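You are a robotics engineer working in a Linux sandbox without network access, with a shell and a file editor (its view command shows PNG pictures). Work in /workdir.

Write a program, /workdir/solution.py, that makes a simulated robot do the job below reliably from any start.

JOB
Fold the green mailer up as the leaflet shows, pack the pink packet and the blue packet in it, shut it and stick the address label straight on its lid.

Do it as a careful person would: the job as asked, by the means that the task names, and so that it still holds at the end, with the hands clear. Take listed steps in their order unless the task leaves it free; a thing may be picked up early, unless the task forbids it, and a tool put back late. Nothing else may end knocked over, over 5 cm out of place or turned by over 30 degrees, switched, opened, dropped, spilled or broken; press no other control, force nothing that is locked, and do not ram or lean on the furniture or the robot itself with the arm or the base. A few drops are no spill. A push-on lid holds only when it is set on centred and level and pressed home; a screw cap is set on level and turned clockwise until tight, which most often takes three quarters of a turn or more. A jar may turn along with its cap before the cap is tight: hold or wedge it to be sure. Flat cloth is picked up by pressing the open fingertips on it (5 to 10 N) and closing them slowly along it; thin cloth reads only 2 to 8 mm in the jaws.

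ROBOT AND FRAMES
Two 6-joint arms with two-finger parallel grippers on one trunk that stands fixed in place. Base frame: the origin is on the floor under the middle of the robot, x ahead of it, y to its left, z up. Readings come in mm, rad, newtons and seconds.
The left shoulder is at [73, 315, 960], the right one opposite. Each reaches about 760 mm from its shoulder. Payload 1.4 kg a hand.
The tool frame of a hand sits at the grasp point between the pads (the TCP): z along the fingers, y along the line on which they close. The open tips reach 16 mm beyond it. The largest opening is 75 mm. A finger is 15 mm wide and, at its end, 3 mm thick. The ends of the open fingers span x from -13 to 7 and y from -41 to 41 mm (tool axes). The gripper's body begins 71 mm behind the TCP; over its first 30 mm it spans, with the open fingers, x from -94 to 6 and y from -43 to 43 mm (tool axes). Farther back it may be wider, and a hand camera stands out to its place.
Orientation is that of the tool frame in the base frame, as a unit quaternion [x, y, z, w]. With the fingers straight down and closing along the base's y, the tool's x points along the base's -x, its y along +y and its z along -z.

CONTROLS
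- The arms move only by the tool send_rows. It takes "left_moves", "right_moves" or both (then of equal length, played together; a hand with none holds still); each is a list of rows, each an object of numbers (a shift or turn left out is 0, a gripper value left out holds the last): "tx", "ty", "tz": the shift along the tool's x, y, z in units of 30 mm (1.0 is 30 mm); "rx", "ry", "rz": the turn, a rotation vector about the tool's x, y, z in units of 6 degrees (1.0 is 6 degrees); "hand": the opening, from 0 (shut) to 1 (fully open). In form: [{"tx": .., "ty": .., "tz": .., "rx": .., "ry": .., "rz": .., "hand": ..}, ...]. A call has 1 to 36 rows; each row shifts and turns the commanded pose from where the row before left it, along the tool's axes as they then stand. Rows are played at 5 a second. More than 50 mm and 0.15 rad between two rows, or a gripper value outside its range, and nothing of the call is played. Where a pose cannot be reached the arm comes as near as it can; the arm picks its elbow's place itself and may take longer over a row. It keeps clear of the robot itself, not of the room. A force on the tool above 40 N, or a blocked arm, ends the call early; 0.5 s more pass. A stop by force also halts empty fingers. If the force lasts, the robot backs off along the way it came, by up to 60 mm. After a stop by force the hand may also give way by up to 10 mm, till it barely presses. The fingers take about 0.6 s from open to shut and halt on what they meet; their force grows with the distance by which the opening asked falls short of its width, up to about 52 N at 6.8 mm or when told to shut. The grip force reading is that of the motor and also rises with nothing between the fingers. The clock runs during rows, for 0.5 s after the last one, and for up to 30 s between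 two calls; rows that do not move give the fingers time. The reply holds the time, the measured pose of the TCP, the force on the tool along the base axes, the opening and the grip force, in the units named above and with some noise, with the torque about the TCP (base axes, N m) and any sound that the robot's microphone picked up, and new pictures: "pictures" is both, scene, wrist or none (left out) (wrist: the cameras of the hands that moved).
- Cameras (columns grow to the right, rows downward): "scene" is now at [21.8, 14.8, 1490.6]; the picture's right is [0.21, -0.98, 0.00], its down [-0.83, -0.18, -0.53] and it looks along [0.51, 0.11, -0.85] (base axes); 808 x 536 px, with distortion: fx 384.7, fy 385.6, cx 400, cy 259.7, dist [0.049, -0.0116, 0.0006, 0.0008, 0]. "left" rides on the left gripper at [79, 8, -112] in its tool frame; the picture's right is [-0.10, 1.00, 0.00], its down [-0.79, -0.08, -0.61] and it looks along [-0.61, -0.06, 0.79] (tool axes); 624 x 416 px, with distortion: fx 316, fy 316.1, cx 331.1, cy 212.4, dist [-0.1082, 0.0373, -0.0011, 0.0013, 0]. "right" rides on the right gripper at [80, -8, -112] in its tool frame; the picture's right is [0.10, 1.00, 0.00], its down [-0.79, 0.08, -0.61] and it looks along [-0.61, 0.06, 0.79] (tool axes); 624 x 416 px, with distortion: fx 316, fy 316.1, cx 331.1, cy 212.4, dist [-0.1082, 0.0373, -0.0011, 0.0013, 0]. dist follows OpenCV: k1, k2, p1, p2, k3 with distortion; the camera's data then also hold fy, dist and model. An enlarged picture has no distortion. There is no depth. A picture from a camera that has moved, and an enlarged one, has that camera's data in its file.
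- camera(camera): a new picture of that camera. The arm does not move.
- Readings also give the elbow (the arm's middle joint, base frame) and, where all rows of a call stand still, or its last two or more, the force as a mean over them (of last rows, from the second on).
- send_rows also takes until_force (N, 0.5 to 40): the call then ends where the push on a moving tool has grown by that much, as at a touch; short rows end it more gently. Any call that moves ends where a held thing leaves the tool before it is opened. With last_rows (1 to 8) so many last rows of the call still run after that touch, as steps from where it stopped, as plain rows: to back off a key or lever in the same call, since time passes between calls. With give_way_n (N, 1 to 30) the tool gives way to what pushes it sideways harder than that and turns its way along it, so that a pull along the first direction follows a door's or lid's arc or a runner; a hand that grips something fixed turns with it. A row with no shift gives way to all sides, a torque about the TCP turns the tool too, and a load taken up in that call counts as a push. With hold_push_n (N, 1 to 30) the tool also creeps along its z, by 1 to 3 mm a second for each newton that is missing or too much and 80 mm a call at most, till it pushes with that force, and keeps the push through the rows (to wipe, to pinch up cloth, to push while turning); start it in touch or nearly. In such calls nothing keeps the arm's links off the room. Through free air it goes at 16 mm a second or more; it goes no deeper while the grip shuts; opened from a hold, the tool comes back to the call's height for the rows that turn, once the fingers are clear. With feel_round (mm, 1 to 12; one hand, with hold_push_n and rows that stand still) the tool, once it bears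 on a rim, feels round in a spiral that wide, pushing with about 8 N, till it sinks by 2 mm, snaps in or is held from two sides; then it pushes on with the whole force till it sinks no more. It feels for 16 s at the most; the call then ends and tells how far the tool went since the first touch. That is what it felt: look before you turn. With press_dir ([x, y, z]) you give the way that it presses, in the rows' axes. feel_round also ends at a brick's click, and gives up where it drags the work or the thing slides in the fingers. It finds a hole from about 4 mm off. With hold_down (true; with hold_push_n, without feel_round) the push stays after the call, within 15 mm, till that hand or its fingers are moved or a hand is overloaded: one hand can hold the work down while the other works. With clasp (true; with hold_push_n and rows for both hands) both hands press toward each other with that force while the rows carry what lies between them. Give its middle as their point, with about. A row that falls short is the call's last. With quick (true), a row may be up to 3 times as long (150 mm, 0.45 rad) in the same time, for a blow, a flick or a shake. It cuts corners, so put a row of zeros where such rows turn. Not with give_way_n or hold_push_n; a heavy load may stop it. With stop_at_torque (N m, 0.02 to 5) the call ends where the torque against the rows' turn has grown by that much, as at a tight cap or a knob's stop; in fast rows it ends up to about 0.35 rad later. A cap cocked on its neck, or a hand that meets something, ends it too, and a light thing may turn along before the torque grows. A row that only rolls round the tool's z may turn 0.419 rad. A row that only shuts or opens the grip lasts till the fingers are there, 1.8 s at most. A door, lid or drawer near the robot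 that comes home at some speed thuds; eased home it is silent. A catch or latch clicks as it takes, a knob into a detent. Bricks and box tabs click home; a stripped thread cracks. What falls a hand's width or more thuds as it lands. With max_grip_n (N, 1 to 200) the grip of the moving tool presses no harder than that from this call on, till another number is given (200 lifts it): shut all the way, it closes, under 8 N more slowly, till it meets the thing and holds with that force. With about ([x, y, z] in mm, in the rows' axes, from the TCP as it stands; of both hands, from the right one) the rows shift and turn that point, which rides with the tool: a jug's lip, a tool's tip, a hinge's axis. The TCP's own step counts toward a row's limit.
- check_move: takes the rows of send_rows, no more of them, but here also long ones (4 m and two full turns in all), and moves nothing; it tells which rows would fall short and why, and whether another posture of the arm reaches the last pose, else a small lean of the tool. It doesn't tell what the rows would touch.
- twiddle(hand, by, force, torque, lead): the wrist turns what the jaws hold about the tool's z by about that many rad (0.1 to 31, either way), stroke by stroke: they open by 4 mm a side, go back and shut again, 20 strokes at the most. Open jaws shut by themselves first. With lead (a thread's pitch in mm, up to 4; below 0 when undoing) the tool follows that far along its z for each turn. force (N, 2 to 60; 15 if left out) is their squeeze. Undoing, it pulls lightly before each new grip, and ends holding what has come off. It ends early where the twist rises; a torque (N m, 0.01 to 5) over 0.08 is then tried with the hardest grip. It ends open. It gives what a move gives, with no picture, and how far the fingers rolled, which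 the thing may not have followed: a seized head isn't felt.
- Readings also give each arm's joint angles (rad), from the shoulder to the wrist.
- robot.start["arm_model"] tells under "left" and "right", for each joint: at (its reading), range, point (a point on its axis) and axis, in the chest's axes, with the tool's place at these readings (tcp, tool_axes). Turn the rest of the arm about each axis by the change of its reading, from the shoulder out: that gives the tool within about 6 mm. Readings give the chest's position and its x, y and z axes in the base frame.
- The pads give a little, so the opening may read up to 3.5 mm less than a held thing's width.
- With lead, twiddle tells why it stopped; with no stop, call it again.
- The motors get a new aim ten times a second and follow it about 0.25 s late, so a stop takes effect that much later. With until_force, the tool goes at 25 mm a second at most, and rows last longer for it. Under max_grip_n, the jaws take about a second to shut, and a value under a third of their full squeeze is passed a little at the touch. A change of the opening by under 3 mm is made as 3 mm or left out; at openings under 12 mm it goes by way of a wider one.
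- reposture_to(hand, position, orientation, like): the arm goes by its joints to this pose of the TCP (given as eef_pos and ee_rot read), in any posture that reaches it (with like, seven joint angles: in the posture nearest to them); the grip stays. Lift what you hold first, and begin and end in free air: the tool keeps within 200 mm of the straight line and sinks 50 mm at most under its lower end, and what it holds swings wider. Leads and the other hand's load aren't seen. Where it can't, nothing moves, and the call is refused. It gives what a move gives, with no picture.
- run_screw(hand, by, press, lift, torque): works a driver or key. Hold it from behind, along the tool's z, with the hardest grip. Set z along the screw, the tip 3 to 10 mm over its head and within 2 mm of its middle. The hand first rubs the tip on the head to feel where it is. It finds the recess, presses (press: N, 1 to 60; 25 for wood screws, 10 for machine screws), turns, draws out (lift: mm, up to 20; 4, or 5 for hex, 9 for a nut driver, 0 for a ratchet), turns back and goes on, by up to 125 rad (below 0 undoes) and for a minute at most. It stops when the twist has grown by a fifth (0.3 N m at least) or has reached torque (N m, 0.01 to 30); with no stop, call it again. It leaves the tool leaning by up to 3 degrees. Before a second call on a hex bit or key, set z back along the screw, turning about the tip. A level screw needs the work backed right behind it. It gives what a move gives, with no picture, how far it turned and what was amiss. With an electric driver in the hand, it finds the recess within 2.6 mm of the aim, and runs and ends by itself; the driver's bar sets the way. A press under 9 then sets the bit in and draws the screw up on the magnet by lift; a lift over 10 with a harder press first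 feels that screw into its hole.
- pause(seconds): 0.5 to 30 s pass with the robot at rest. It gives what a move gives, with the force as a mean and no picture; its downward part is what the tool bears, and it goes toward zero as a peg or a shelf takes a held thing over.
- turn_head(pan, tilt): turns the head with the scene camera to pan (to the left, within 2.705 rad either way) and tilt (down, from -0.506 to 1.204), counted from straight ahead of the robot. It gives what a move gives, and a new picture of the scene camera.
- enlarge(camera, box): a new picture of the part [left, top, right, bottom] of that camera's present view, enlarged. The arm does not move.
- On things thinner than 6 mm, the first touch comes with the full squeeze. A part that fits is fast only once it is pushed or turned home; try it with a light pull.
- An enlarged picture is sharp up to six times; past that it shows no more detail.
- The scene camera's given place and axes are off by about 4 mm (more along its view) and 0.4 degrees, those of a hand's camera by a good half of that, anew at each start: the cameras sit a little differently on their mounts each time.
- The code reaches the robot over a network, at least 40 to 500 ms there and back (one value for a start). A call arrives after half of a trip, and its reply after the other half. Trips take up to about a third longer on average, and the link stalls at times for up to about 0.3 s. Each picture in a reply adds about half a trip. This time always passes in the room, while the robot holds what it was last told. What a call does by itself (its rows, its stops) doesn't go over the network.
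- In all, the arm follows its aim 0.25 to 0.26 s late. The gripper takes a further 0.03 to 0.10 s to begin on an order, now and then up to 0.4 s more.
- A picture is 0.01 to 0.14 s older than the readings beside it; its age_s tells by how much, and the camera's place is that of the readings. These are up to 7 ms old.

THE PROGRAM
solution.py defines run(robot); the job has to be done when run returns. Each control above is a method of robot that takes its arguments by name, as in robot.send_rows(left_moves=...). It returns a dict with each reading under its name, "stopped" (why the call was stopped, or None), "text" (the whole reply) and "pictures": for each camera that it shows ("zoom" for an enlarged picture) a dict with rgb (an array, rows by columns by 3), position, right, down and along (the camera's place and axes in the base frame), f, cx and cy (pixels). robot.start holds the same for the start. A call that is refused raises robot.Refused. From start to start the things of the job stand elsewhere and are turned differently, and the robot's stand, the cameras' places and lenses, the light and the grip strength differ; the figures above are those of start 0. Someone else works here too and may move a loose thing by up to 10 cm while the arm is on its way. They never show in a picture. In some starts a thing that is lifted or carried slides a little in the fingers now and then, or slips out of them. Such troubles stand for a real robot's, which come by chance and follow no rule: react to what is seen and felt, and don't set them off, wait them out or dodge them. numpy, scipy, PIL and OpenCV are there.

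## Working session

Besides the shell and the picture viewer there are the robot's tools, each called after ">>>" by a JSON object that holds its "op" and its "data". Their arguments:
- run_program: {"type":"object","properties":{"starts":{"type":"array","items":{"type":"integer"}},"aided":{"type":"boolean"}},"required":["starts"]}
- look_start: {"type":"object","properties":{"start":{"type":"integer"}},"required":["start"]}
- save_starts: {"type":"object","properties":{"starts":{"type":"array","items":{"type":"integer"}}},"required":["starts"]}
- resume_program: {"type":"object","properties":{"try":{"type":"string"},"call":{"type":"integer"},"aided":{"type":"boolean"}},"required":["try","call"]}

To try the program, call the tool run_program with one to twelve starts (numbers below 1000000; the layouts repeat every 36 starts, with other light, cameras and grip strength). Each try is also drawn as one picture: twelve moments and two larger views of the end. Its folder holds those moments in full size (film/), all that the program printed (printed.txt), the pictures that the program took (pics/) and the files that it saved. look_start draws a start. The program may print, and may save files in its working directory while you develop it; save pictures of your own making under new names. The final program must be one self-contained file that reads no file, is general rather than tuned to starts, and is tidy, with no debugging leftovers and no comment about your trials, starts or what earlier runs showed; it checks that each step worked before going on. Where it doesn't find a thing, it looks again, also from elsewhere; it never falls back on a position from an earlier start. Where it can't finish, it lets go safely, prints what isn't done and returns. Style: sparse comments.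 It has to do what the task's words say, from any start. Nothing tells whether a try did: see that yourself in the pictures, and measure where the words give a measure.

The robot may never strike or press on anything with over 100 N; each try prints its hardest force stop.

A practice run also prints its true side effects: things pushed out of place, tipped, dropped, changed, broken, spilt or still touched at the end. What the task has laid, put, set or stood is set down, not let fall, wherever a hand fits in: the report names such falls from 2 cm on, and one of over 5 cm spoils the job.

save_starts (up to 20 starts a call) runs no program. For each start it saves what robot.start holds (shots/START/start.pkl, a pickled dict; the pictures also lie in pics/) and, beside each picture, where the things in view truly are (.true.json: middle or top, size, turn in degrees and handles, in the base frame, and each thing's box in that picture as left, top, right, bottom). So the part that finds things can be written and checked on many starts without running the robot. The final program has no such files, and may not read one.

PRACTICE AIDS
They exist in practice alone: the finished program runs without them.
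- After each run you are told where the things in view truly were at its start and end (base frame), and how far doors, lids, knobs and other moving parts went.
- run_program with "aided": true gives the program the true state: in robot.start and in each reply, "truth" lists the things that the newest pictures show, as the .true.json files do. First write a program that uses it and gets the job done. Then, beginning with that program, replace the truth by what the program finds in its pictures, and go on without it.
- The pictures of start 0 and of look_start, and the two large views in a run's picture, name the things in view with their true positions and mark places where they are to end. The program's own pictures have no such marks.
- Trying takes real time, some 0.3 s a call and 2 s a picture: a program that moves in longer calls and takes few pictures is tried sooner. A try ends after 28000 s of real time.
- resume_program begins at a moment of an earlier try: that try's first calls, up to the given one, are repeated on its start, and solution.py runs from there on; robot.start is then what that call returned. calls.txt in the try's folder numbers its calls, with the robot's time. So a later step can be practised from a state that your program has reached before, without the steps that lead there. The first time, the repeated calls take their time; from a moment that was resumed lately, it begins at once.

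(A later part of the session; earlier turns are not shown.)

```bash
cd /workdir && ls && cat src/lid.py
```

```text
build.py
calib0.py
calib1.py
calib2.py
calib3.py
calib4.py
calib5.py
ck.py
dry.py
dryall.sh
ed.py
final.py
fit25.py
gen_cal.py
kin.py
last.sh
lib.py
mont.py
pics
rect.py
rep.sh
runs
scan.py
shots
show.sh
solution.py
src
start0
stiff.py
sum.sh
summ.py
tmp
SWING = 52


class Closer(Folder):
    """Packs and shuts the box."""

    def __init__(self, robot):
        super().__init__(robot)
        self.packed, self.wings_in = {}, set()

    def pack(self, colour):
        def course(lean, v, u):
            slot = self.place @ frame(turn([0, -side, 0], lean) @ turn(UP, 90), [side * u, v, CARD + 8 + 25 * sin(lean)])
            over = shifted(slot, 76 * slot[:3, 2])
            beside = self.place @ frame(turn(UP, 90), [math.copysign(205, apply(inverse(self.place), start[:3, 3])[0]), 0, 35])
            return [beside, shifted(blend(beside, over, 0.35), 40 * UP)] * (not inside) + [over, blend(over, slot, 0.7), slot]

        self.rest()
        self.look()
        start = self.find(colour)
        inside = self.in_box(start)
        side, u = (-1, 57 - max(self.packed.values())) if self.packed else (1, 35)
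        if not (self.packed and self.in_box(start, 68)):
            self.carry(colour, course, [(8, 0, 16), (4, 0, 9), (u, u - 1, u + 1)], self.plan if inside else self.prepare)
            self.look()
        if not self.in_box(self.loose[colour]):
            raise Failed(f"the {colour} packet is not in the mailer")
        self.packed[colour] = np.clip(apply(inverse(self.place), self.loose[colour][:3, 3])[0], 27, 38)
        del self.loose[colour]
        self.furnish()

    def present(self, what, side, make, ranges):
        """Plan a step along with the place of the box, and bring the box there with the hand that is to hold it."""
        def holder(*grip):
            return {self.hand(side): self.front_grip(self.place, {}, *grip, side)._replace(force=-6 * UP)}

        def stages(*settings):
            first, self.place = self.stage(holder(*settings[3:5])), self.spot(*settings[:3])
            later, self.place = make(holder(*settings[3:5]), *settings[5:]), first.place
            return [first, *later, self.stage({}, place=between(first.place, later[0].place, 0.5))]

        ranges = [*SPOT[:2], (15 * side, -45, 45), (10, -20, 40), (30, 0, 45), *ranges]
        settings = self.plan(what, stages, ranges, [(0, y, *(liked for liked, _, _ in ranges[2:])) for y in (-170 * side, 100 * side)])
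        self.slide(self.spot(*settings[:3]), side, *settings[3:5])
        self.glide(holder(*settings[3:5]), rows=3)
        self.glance()
        return settings[5:]

    def crease(self, flap, side):
        """Take a flap of the lid by its faces and twist it about its crease."""
        arm = self.hand(side)

        def twisted(angle, u, v, slant, ahead):
            angles = {**self.angles, flap: angle}
            pose = panel_pose(flap, angles) @ gripping(side * u, v, 90 + side * (90 + slant), -side)
            return Touch(self.place @ tipped(pose[:3, 3], crease_line(flap, angles)[1], max(0, ahead - angle)) @ pose, on=(flap,))

        def stages(holder, *grip):
            states = [(start, 60, 45), (start, 60, 0), (102, 0, 0), (56, 24, 0), (56, 24, 45)]
            touches = [twisted(angle, *grip) for angle, _, _ in states]
            return [self.stage({arm: backed(t, -away * t.pose[:3, 2], opening=opening), **holder}, {flap: angle})
                    for t, (angle, opening, away) in zip(touches, states)]

        start = self.angles[flap]
        spot = [(30, 0, 48), (268, 260, 276), (60, 5, 90)] if flap == "tuck" else [(103, 97, 108), (190, 170, 200), (30, -10, 70)]
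        grip = self.present("crease a flap of the lid", -side, stages, spot + [(0, 0, 35)])
        flat = twisted(start, *grip)
        self.grasp(arm, flat, -45 * flat.pose[:3, 2], 60)
        self.glide(*[{arm: twisted(angle, *grip)} for angle in np.linspace(start, 102, 11)])
        self.snap("twisted")
        self.robot.pause(seconds=3)
        self.glide(*[{arm: twisted(angle, *grip)} for angle in (87, 71, 56)])
        self.angles[flap] = 55
        self.leave(arm, -45 * arm.goal[:3, 2], 24)
        self.rest(arm)
        self.leave(self.hand(-side), 65 * UP, 24)

    def clamping(self, side, lid, u, v, slant, opening=0.0, place=None):
        """The hand on the lid and a wing that is folded onto it, one finger lying against the lid."""
        angles, place = {**self.angles, "lid": lid, ("wing", side): 172}, self.place if place is None else place
        grip = shifted(gripping(side * u, v, 90 + side * (90 + slant), -side), max(2, opening / 2 - 4) * UP)
        touch = Touch(place @ panel_pose("lid", angles) @ grip, opening, on=("lid", ("wing", side)))
        return self.stage({self.hand(side): touch}, angles, place)

    def unclamping(self, side, lid, grip, place=None):
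        stage = self.clamping(side, lid, *grip, 70, place)
        return [stage._replace(hands={arm: backed(t, k * side * stage.place[:3, 0]) for arm, t in stage.hands.items()}) for k in (0, 55)]

    def flatten_wing(self, side):
        """Fold a creased wing onto the lid, so briefly that it will stay just past the square, as a stop for the tuck."""
        arm, other, lid = self.hand(side), self.hand(-side), self.angles["lid"]

        def pushing(away, force, *grip):
            outward = side * self.place[:3, 0]
            return {arm: backed(self.clamping(side, lid, *grip).hands[arm], away * outward, opening=64, force=-force * outward)}

        def stages(holder, *grip):
            pushes = [self.clamping(side, lid, *grip)._replace(hands={**pushing(away, 0, *grip), **holder}) for away in (68, 0)]
            return [*pushes, self.clamping(side, lid if side > 0 else SWING, *grip)]

        grip = self.present("flatten a wing", -side, stages, [(44, 38, 48), (190, 176, 200), (0, -30, 30)])
        self.travel(arm, pushing(68, 0, *grip)[arm])
        self.glide(*[pushing(*state, *grip) for state in ((54, 0), (27, 3.5), (0, 2.5))], step=7)
        self.snap("pushed")
        self.glide(self.clamping(side, lid, *grip, 30).hands, rows=3)
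        self.snap("half")
        if not 20 < arm.opening < 36:
            raise Failed("a wing did not fold")
        self.angles["wing", side] = 95
        if side > 0:
            self.glide(self.clamping(side, lid, *grip).hands, rows=3)
            self.hold(arm, 3)
        else:
            self.leave(other, 65 * UP, 24)
            self.rest(other)
            self.snap("alone")
            self.swing_lid(grip)
        self.wings_in.add(side)
        self.glide(*[stage.hands for stage in self.unclamping(side, self.angles["lid"], grip)], rows=8)
        if side > 0:
            self.leave(other, 65 * UP, 24)

    def swing_lid(self, grip):
        """While the left hand squeezes its wing, it bends the lid forward and slides the box to where it can let go."""
        def returning(*spot):
            places = [between(self.place, self.spot(*spot), share) for share in (0, 0.1, 0.4, 0.75, 1)]
            back = [self.clamping(-1, angle, *grip, place=place) for angle, place in zip(np.linspace(SWING, 14, 5), places)]
            eased = [self.clamping(-1, 14, *grip, opening, places[-1]) for opening in (18, 36)]
            return [*back, *eased, *self.unclamping(-1, 14, grip, places[-1])]

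        spot = self.plan("let the lid go", returning, [*SPOT[:2], (28, 0, 45)])
        forward = [self.clamping(-1, angle, *grip) for angle in np.linspace(self.angles["lid"], SWING, 9)]
        dwell = forward[-1:] * (8 - round(gap(self.place, self.spot(*spot))[0] / 60))
        touches = [stage.hands[self.left] for stage in forward + dwell + returning(*spot)[:-2]]
        touches[1:-2] = [touch._replace(force=-2.5 * UP) for touch in touches[1:-2]]
        self.glide(*[{self.left: touch} for touch in touches], pace=2.2)
        self.place, self.angles["lid"] = self.spot(*spot), 14
        self.snap("swung")

    def shut_lid(self):
        """With the left hand as a stop behind the box, one right finger bends the tuck in and the other lowers the lid."""
        left, right = self.arms
        lid, rest = self.angles["lid"], np.clip(self.angles["tuck"], 52, 72)
        if lid < 5:
            self.wings_in.clear()
            raise Failed("a wing has caught on a side wall")

        def stopping(u, *lean):
            return Touch(self.place @ posed(leaning(*lean, -1), [u, 63, 44]), on=("back", "lid"))

        def tucking(angle, tuck, depth, u, lean, back):
            moments = {"lid": 0.6 * crease_moment("lid", angle, lid) + np.interp(angle, [43, 62], [0, 240]),
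                       "tuck": 0.85 * crease_moment("tuck", tuck, rest)}
            R = turn([-1, 0, 0], back) @ leaning(lean, 0, 90)
            touch = self.nudging({"lid": angle, "tuck": tuck}, "tuck", u, depth, R, 50, 1, 2, moments)._replace(on=("lid", "tuck"))
            return touch._replace(axes=touch.axes[[1, 0, 2]], free=1) if tuck > 105 else touch

        def shutting(angle, push, u, lean, _):
            back, opening = np.interp(angle, [76, 80], [-9, -3]), np.interp(angle, [76, 80], [50, 72])
            touch = self.nudging({"lid": angle}, "lid", u, 45, turn([-1, 0, 0], back) @ leaning(lean, 0, 90), opening, -1, 2)
            return touch._replace(force=-push * UP, on=("lid", "tuck"))

        def stages(*settings):
            hand, stop = settings[:3], stopping(settings[0], *settings[3:])
            first = self.stage({right: backed(tucking(*course[0], *hand), 30 * UP), left: backed(stop, 25 * self.place[:3, 1] + 15 * UP)})
            later = [self.stage({right: tucking(*state, *hand), left: stop}, {"lid": state[0], "tuck": state[1]}) for state in course[3::4]]
            return [first, *later, self.stage({right: shutting(90, 12, *hand), left: stop}, {"lid": 90, "tuck": 90})]

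        course = [(*state, 11) for state in [*np.linspace((lid, rest), (40, rest + 14), 4), (42, 82), (44, 92), (45, 102)]]
        course += [(46, 112, 14), (52, 112, 16), (58, 112, 18), (63, 112, 18), (66, 112, 18)]
        ranges = [(18, 14, 30), (20, 0, 45), (-26, -40, -15), (55, 20, 75), (25, 10, 50), (80, -90, 130)]
        settings = self.prepare("shut the lid", stages, ranges)
        hand, stop, behind = settings[:3], stopping(settings[0], *settings[3:]), self.place[:3, 1]
        self.approach(left, stop, 25 * behind + 15 * UP, self.glance)
        self.glance()
        self.approach(right, backed(tucking(*course[0], *hand), 8 * UP), 30 * UP)
        steps = [{right: tucking(*state, *hand)} for state in course]
        self.guide(steps[:5], limit=1)
        self.glide({left: stop._replace(force=-4 * behind), **steps[5]}, rows=4)
        self.snap("tuck", "right")
        self.glide(steps[6], rows=3)
        self.guide(steps[7:], limit=4, give=2)
        self.snap("tuck", "right")
        self.angles["lid"], self.angles["tuck"] = 70, 102
        self.glide(*[{left: backed(stop, 6 * behind), right: shutting(angle, 5, *hand)} for angle in (76, 80)], rows=5)
        self.snap("free", "right")
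        self.guide([{right: shutting(angle, 4, *hand)} for angle in (84, 89)], limit=6)
        self.angles["lid"], self.angles["tuck"] = 85, 93
        self.push_home(right, shutting(90, 0, *hand))
        self.leave(left, 25 * behind + 15 * UP)

    def push_home(self, arm, touch):
        for push in (12, 17, 22):
            self.glide({arm: touch._replace(force=-push * UP)}, rows=4)
            self.take(self.robot.pause(seconds=8))
            self.snap("pressed", arm.name)
            self.noted("home", arm.miss(touch.at), arm.force)
            if arm.miss(touch.at)[2] > -4:
                self.angles.update(dict.fromkeys(["lid", "tuck", ("wing", 1), ("wing", -1)], 90))
                break
        self.leave(arm, 70 * UP)

    def press_lid(self):
        def pressing(side, *lean):
            return {self.hand(side): Touch(self.place @ posed(leaning(*lean, side), [0, -30, 68]), force=-8 * UP, on=("lid", "tuck"))}

        settings = self.plan("press the lid", lambda *s: [self.stage(pressing(*s))], PIN[1:], ways=[(1,), (-1,)])
        (arm, touch), = pressing(*settings).items()
        self.travel(arm, backed(touch, 70 * UP))
        self.glide({arm: touch}, step=5)
        self.push_home(arm, touch)
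```

```bash
cd /workdir && cat src/main.py src/pack.py && cat tmp/pk.py
```

```text
SIDES = {1: "right", -1: "left"}
# A computation that breaks down on a poor picture fails its step like any other mishap.
MISHAPS = Failed, ValueError, IndexError, cv2.error


class Worker(Labeller):
    def __init__(self, robot):
        super().__init__(robot)
        self.tries = Counter()

    def remaining(self):
        """The steps still to be done, each with its name and the creases that it works on, or None if the next follows at once."""
        angles = self.angles
        if not self.sightings:
            yield "find the things", self.calibrate, []
        if len(self.contacts) < 2:
            yield "lay the blank out", self.lay_out, []
        if angles["front"] < 12.5 - 1.5 * self.tries["lift the front wall"]:
            yield "lift the front wall", self.lift_front, ["front"]
        for wall, action, more in (("front", self.raise_front, []), ("back", self.raise_back, ["base"])):
            if angles[wall] < (76 if angles["back"] < 40 else 66) and max(angles[wall + " ear", side] for side in SIDES) < 40:
                yield f"raise the {wall} wall", action, [*more, wall, (wall + " ear", 1), (wall + " ear", -1)]
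        for side in (-1, 1):
            for wall in ("back", "front"):
                if angles[wall + " ear", side] < 65 and angles["outer", side] < 15:
                    yield f"fold the {SIDES[side]} {wall} ear", partial(self.fold_ear, wall, side), [(wall + " ear", side)]
        for side in (1, -1):
            bent = angles["outer", side] > 19 - 3 * self.tries[f"bend the {SIDES[side]} side up"]
            stooping = angles["back"] < (82 if bent else 86) - 3 * self.tries["stand the back wall up"]
            if stooping and angles["top", -1] < 20:
                yield "stand the back wall up", self.stand_back, []
            if not bent:
                yield f"bend the {SIDES[side]} side up", partial(self.rock, side), [("outer", side)]
            if not self.locked(side):
                action = self.retake_side if angles["outer", side] > 78 else self.roll_side
                yield f"lock the {SIDES[side]} side", partial(action, side), [("top", side)]
        for colour in PACKETS:
            if colour not in self.packed:
                yield f"pack the {colour} packet", partial(self.pack, colour), []
        if angles["lid"] < 61:
            for name, flap, side in (("right wing", ("wing", 1), 1), ("left wing", ("wing", -1), -1), ("tuck flap", "tuck", -1)):
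                if angles[flap] < 40 and angles["lid"] < 3 and not self.wings_in:
                    yield f"crease the {name}", partial(self.crease, flap, side), [flap]
            for side in SIDES:
                if side not in self.wings_in:
                    yield f"fold the {SIDES[side]} wing in", partial(self.flatten_wing, side), ["lid"]
            yield "tuck the lid in", self.shut_lid, ["lid", "tuck"]
        if angles["lid"] < 90:
            yield "press the lid shut", self.press_lid, ["lid"]
        if not self.label_hold:
            yield "take the label", self.take_label, None
        if not self.label_laid:
            yield "stick the label on", self.lay_label, []
        if not self.label_rubbed:
            yield "rub the label down", self.rub_label, []

    def work(self):
        while step := next(self.remaining(), None):
            name, action, creases = step
            self.tries[name] += 1
            if self.tries[name] > 5:
                raise Failed(f"five tries to {name} have failed")
            self.noted("step", name)
            try:
                action()
                if creases is None:
                    continue
                self.rest()
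            except (*MISHAPS, self.robot.Refused) as failure:
                print(f"Could not {name}: {failure}.")
                self.noted("failed", failure)
                self.withdraw(*self.arms)
                creases = dict.fromkeys([*(creases or []), "lid"])
            self.look(*creases)


def run(robot):
    worker = Worker(robot)
    try:
        worker.work()
    except (*MISHAPS, robot.Refused) as failure:
        worker.withdraw(*worker.arms)
        print(f"Stopped, as {failure}. Not done: {', '.join(name for name, _, _ in worker.remaining())}.")
FINGERTIP = [(0, -90, 90), (0, -20, 25), (0, -20, 20)]


def fingertip(arm, point, yaw=0.0, pitch=0.0, roll=0.0):
    """Shut fingers on a point, with the wrist right above it as far as the arm reaches."""
    out = point - arm.shoulder
    R = attitude(math.degrees(math.atan2(out[1], out[0])), pitch + np.interp(math.hypot(*out[:2]), [430, 650], [10, 50]), roll)
    return Touch(posed(R @ turn(UP, yaw), point), near=25)


def packet_grip(pose, pitch, opening=0.0):
    grip = posed(attitude(0, pitch), [6 * sin(pitch), 0, 5 * abs(sin(pitch)) - 4])
    return Touch(pose @ grip, opening, on=("base", ("inner", -1), ("outer", -1)))


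class Carrier(Surveyor):
    """Carries the packets."""

    def rake(self, colour):
        """Draw a packet that can't be gripped where it lies toward the open, with a fingertip on its far half."""
        start = self.loose[colour]
        arm = self.hand(-start[1, 3])
        goal = self.place[:2, 3] if self.in_box(start) else [400, arm.side * max(260, 240 + arm.side * self.place[1, 3])]
        way, length = unit([*goal - start[:2, 3], 0]), min(70, math.dist(goal, start[:2, 3]))
        top = apply(start, [22 * np.sign(-way @ start[:3, 0]), 0, 9])
        ends = top, top + length * way
        self.furnish(colour)
        lean = self.plan(f"reach the {colour} packet", lambda *s: [self.stage({arm: fingertip(arm, p, *s)}) for p in ends], FINGERTIP)
        self.furnish()
        first, last = (fingertip(arm, point, *lean)._replace(force=pull * way - 4 * UP) for point, pull in zip(ends, (0, 2)))
        self.press({arm: first})
        self.glide({arm: last}, step=6)
        self.leave(arm, 40 * UP)
        self.rest(arm)

    def carry(self, colour, course, ranges, plan):
        """Take the packet low over the table and through the poses that course(*settings) gives, and set it down at the last."""
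        start = self.find(colour)
        lift = 80 if self.in_box(start) else 26

        def touches(taken, laid, pitch, *settings):
            first = start @ frame(turn(UP, taken))
            poses = [first, shifted(first, lift * UP)] + [T @ frame(turn(UP, laid)) for T in course(*settings)]
            grips = [packet_grip(T, pitch, 52) for T in poses]
            ends = [grips[0]._replace(opening=68), grips[-1]._replace(opening=57)]
            return [backed(ends[0], -45 * ends[0].pose[:3, 2]), ends[0], *grips[1:], ends[1], backed(ends[1], -75 * ends[1].pose[:3, 2])]

        def stages(side, *settings):
            return [self.stage({self.hand(side): touch}) for touch in touches(*settings)]

        def twist(way):
            side, *turns = way
            middle = [liked for liked, _, _ in ranges]
            return sum(abs(self.hand(side).solve(t.pose)[5]) for t in touches(*turns, 0, *middle)[1::3]) + 3 * (side * start[1, 3] > 0)

        self.furnish(colour)
        ways = sorted(((side, taken, laid) for side in (-1, 1) for taken in (0, 180) for laid in (0, 180)), key=twist)[:3]
        try:
            settings = plan(f"carry the {colour} packet", stages, [(15, -35, 50)] + ranges, ways=ways)
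        except NoRoom:
            self.rake(colour)
            raise
        arm, (above, around, *held, opened, clear) = self.hand(settings[0]), touches(*settings[1:])
        self.furnish()
        self.rest(self.hand(arm.side))
        self.travel(arm, above)
        self.settle(arm, tries=2)
        view = self.hand_view(arm)
        seen, score = match(view, packet_clues(colour), start, range(-30, 31, 3), 40, 2)
        self.noted("hover", colour, view, seen, score)
        if score < 0.25 or gap(seen, start)[0] > 14:
            raise Failed(f"the {colour} packet was moved")
        self.glide({arm: around}, step=8)
        self.hold(arm, 1, 0, max_grip_n=6)
        for i, touch in enumerate(held):
            if not 12 < arm.opening < 56:
                raise Failed(f"the {colour} packet is not in the fingers")
            try:
                self.glide({arm: touch._replace(opening=0)}, step=7 if touch is held[-1] else 15)
                if len(held) - i in (2, 3):
                    self.settle(arm, tries=3)
            except Failed:
                self.glide(*[{arm: passed._replace(opening=0)} for passed in [around, *held[:i]][::-1]], step=10)
                raise
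        kept = arm.opening > 12
        self.snap("set", arm.name)
        self.noted("set", arm.miss())
        self.hold(arm, 2, opened.opening / WIDEST)
        self.glide({arm: clear}, step=10, max_grip_n=200)
        self.loose[colour] = course(*settings[4:])[-1]
        self.furnish()
        self.rest()
        self.find(colour)
        if not kept:
            raise Failed(f"the {colour} packet slipped from the fingers")

    def in_box(self, pose, width=88):
        return self.angles["inner", 1] > 80 and (np.abs(apply(inverse(self.place) @ pose, PACKET)[:, :2]) < [width, 66]).all()
import re,glob,numpy as np,sys
def rel(b,p):
    a=np.radians(b[3]); d=np.array(p[:2])-b[:2]; return d@[np.cos(a),np.sin(a)],d@[-np.sin(a),np.cos(a)],(p[3]-b[3])%180-90
N=r'\[(-?\d+), (-?\d+), (-?\d+)\] (-?\d+)'
for f in sorted(sum((glob.glob(f'runs/{r}_start*/log.txt') for r in sys.argv[1:]),[])):
    L=open(f).read().split('\n'); out=f[5:-8].ljust(14)
    if not any(l.startswith('DONE') for l in L): continue
    box=[int(x) for x in re.search('done '+N,'\n'.join(L)).groups()]
    for c in('pink','blue'):
        i=max(k for k,l in enumerate(L) if re.match(r'  find s\d+ '+c,l)); j=min(k for k,l in enumerate(L) if k>i and l.startswith('  look'))
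        m,n=re.search('true '+N,L[i]),re.search('true '+N,L[j]); e=re.search(c+' packet '+N,L[-2])
        out+=f' | {c} '+('%5.0f%4.0f%4.0f'%rel([int(x) for x in n.groups()],[int(x) for x in m.groups()]) if m and n else ' '*13)+' ->'+('%5.0f%4.0f%4.0f'%rel(box,[int(x) for x in e.groups()]) if e else ' '*13)
    print(out)
```

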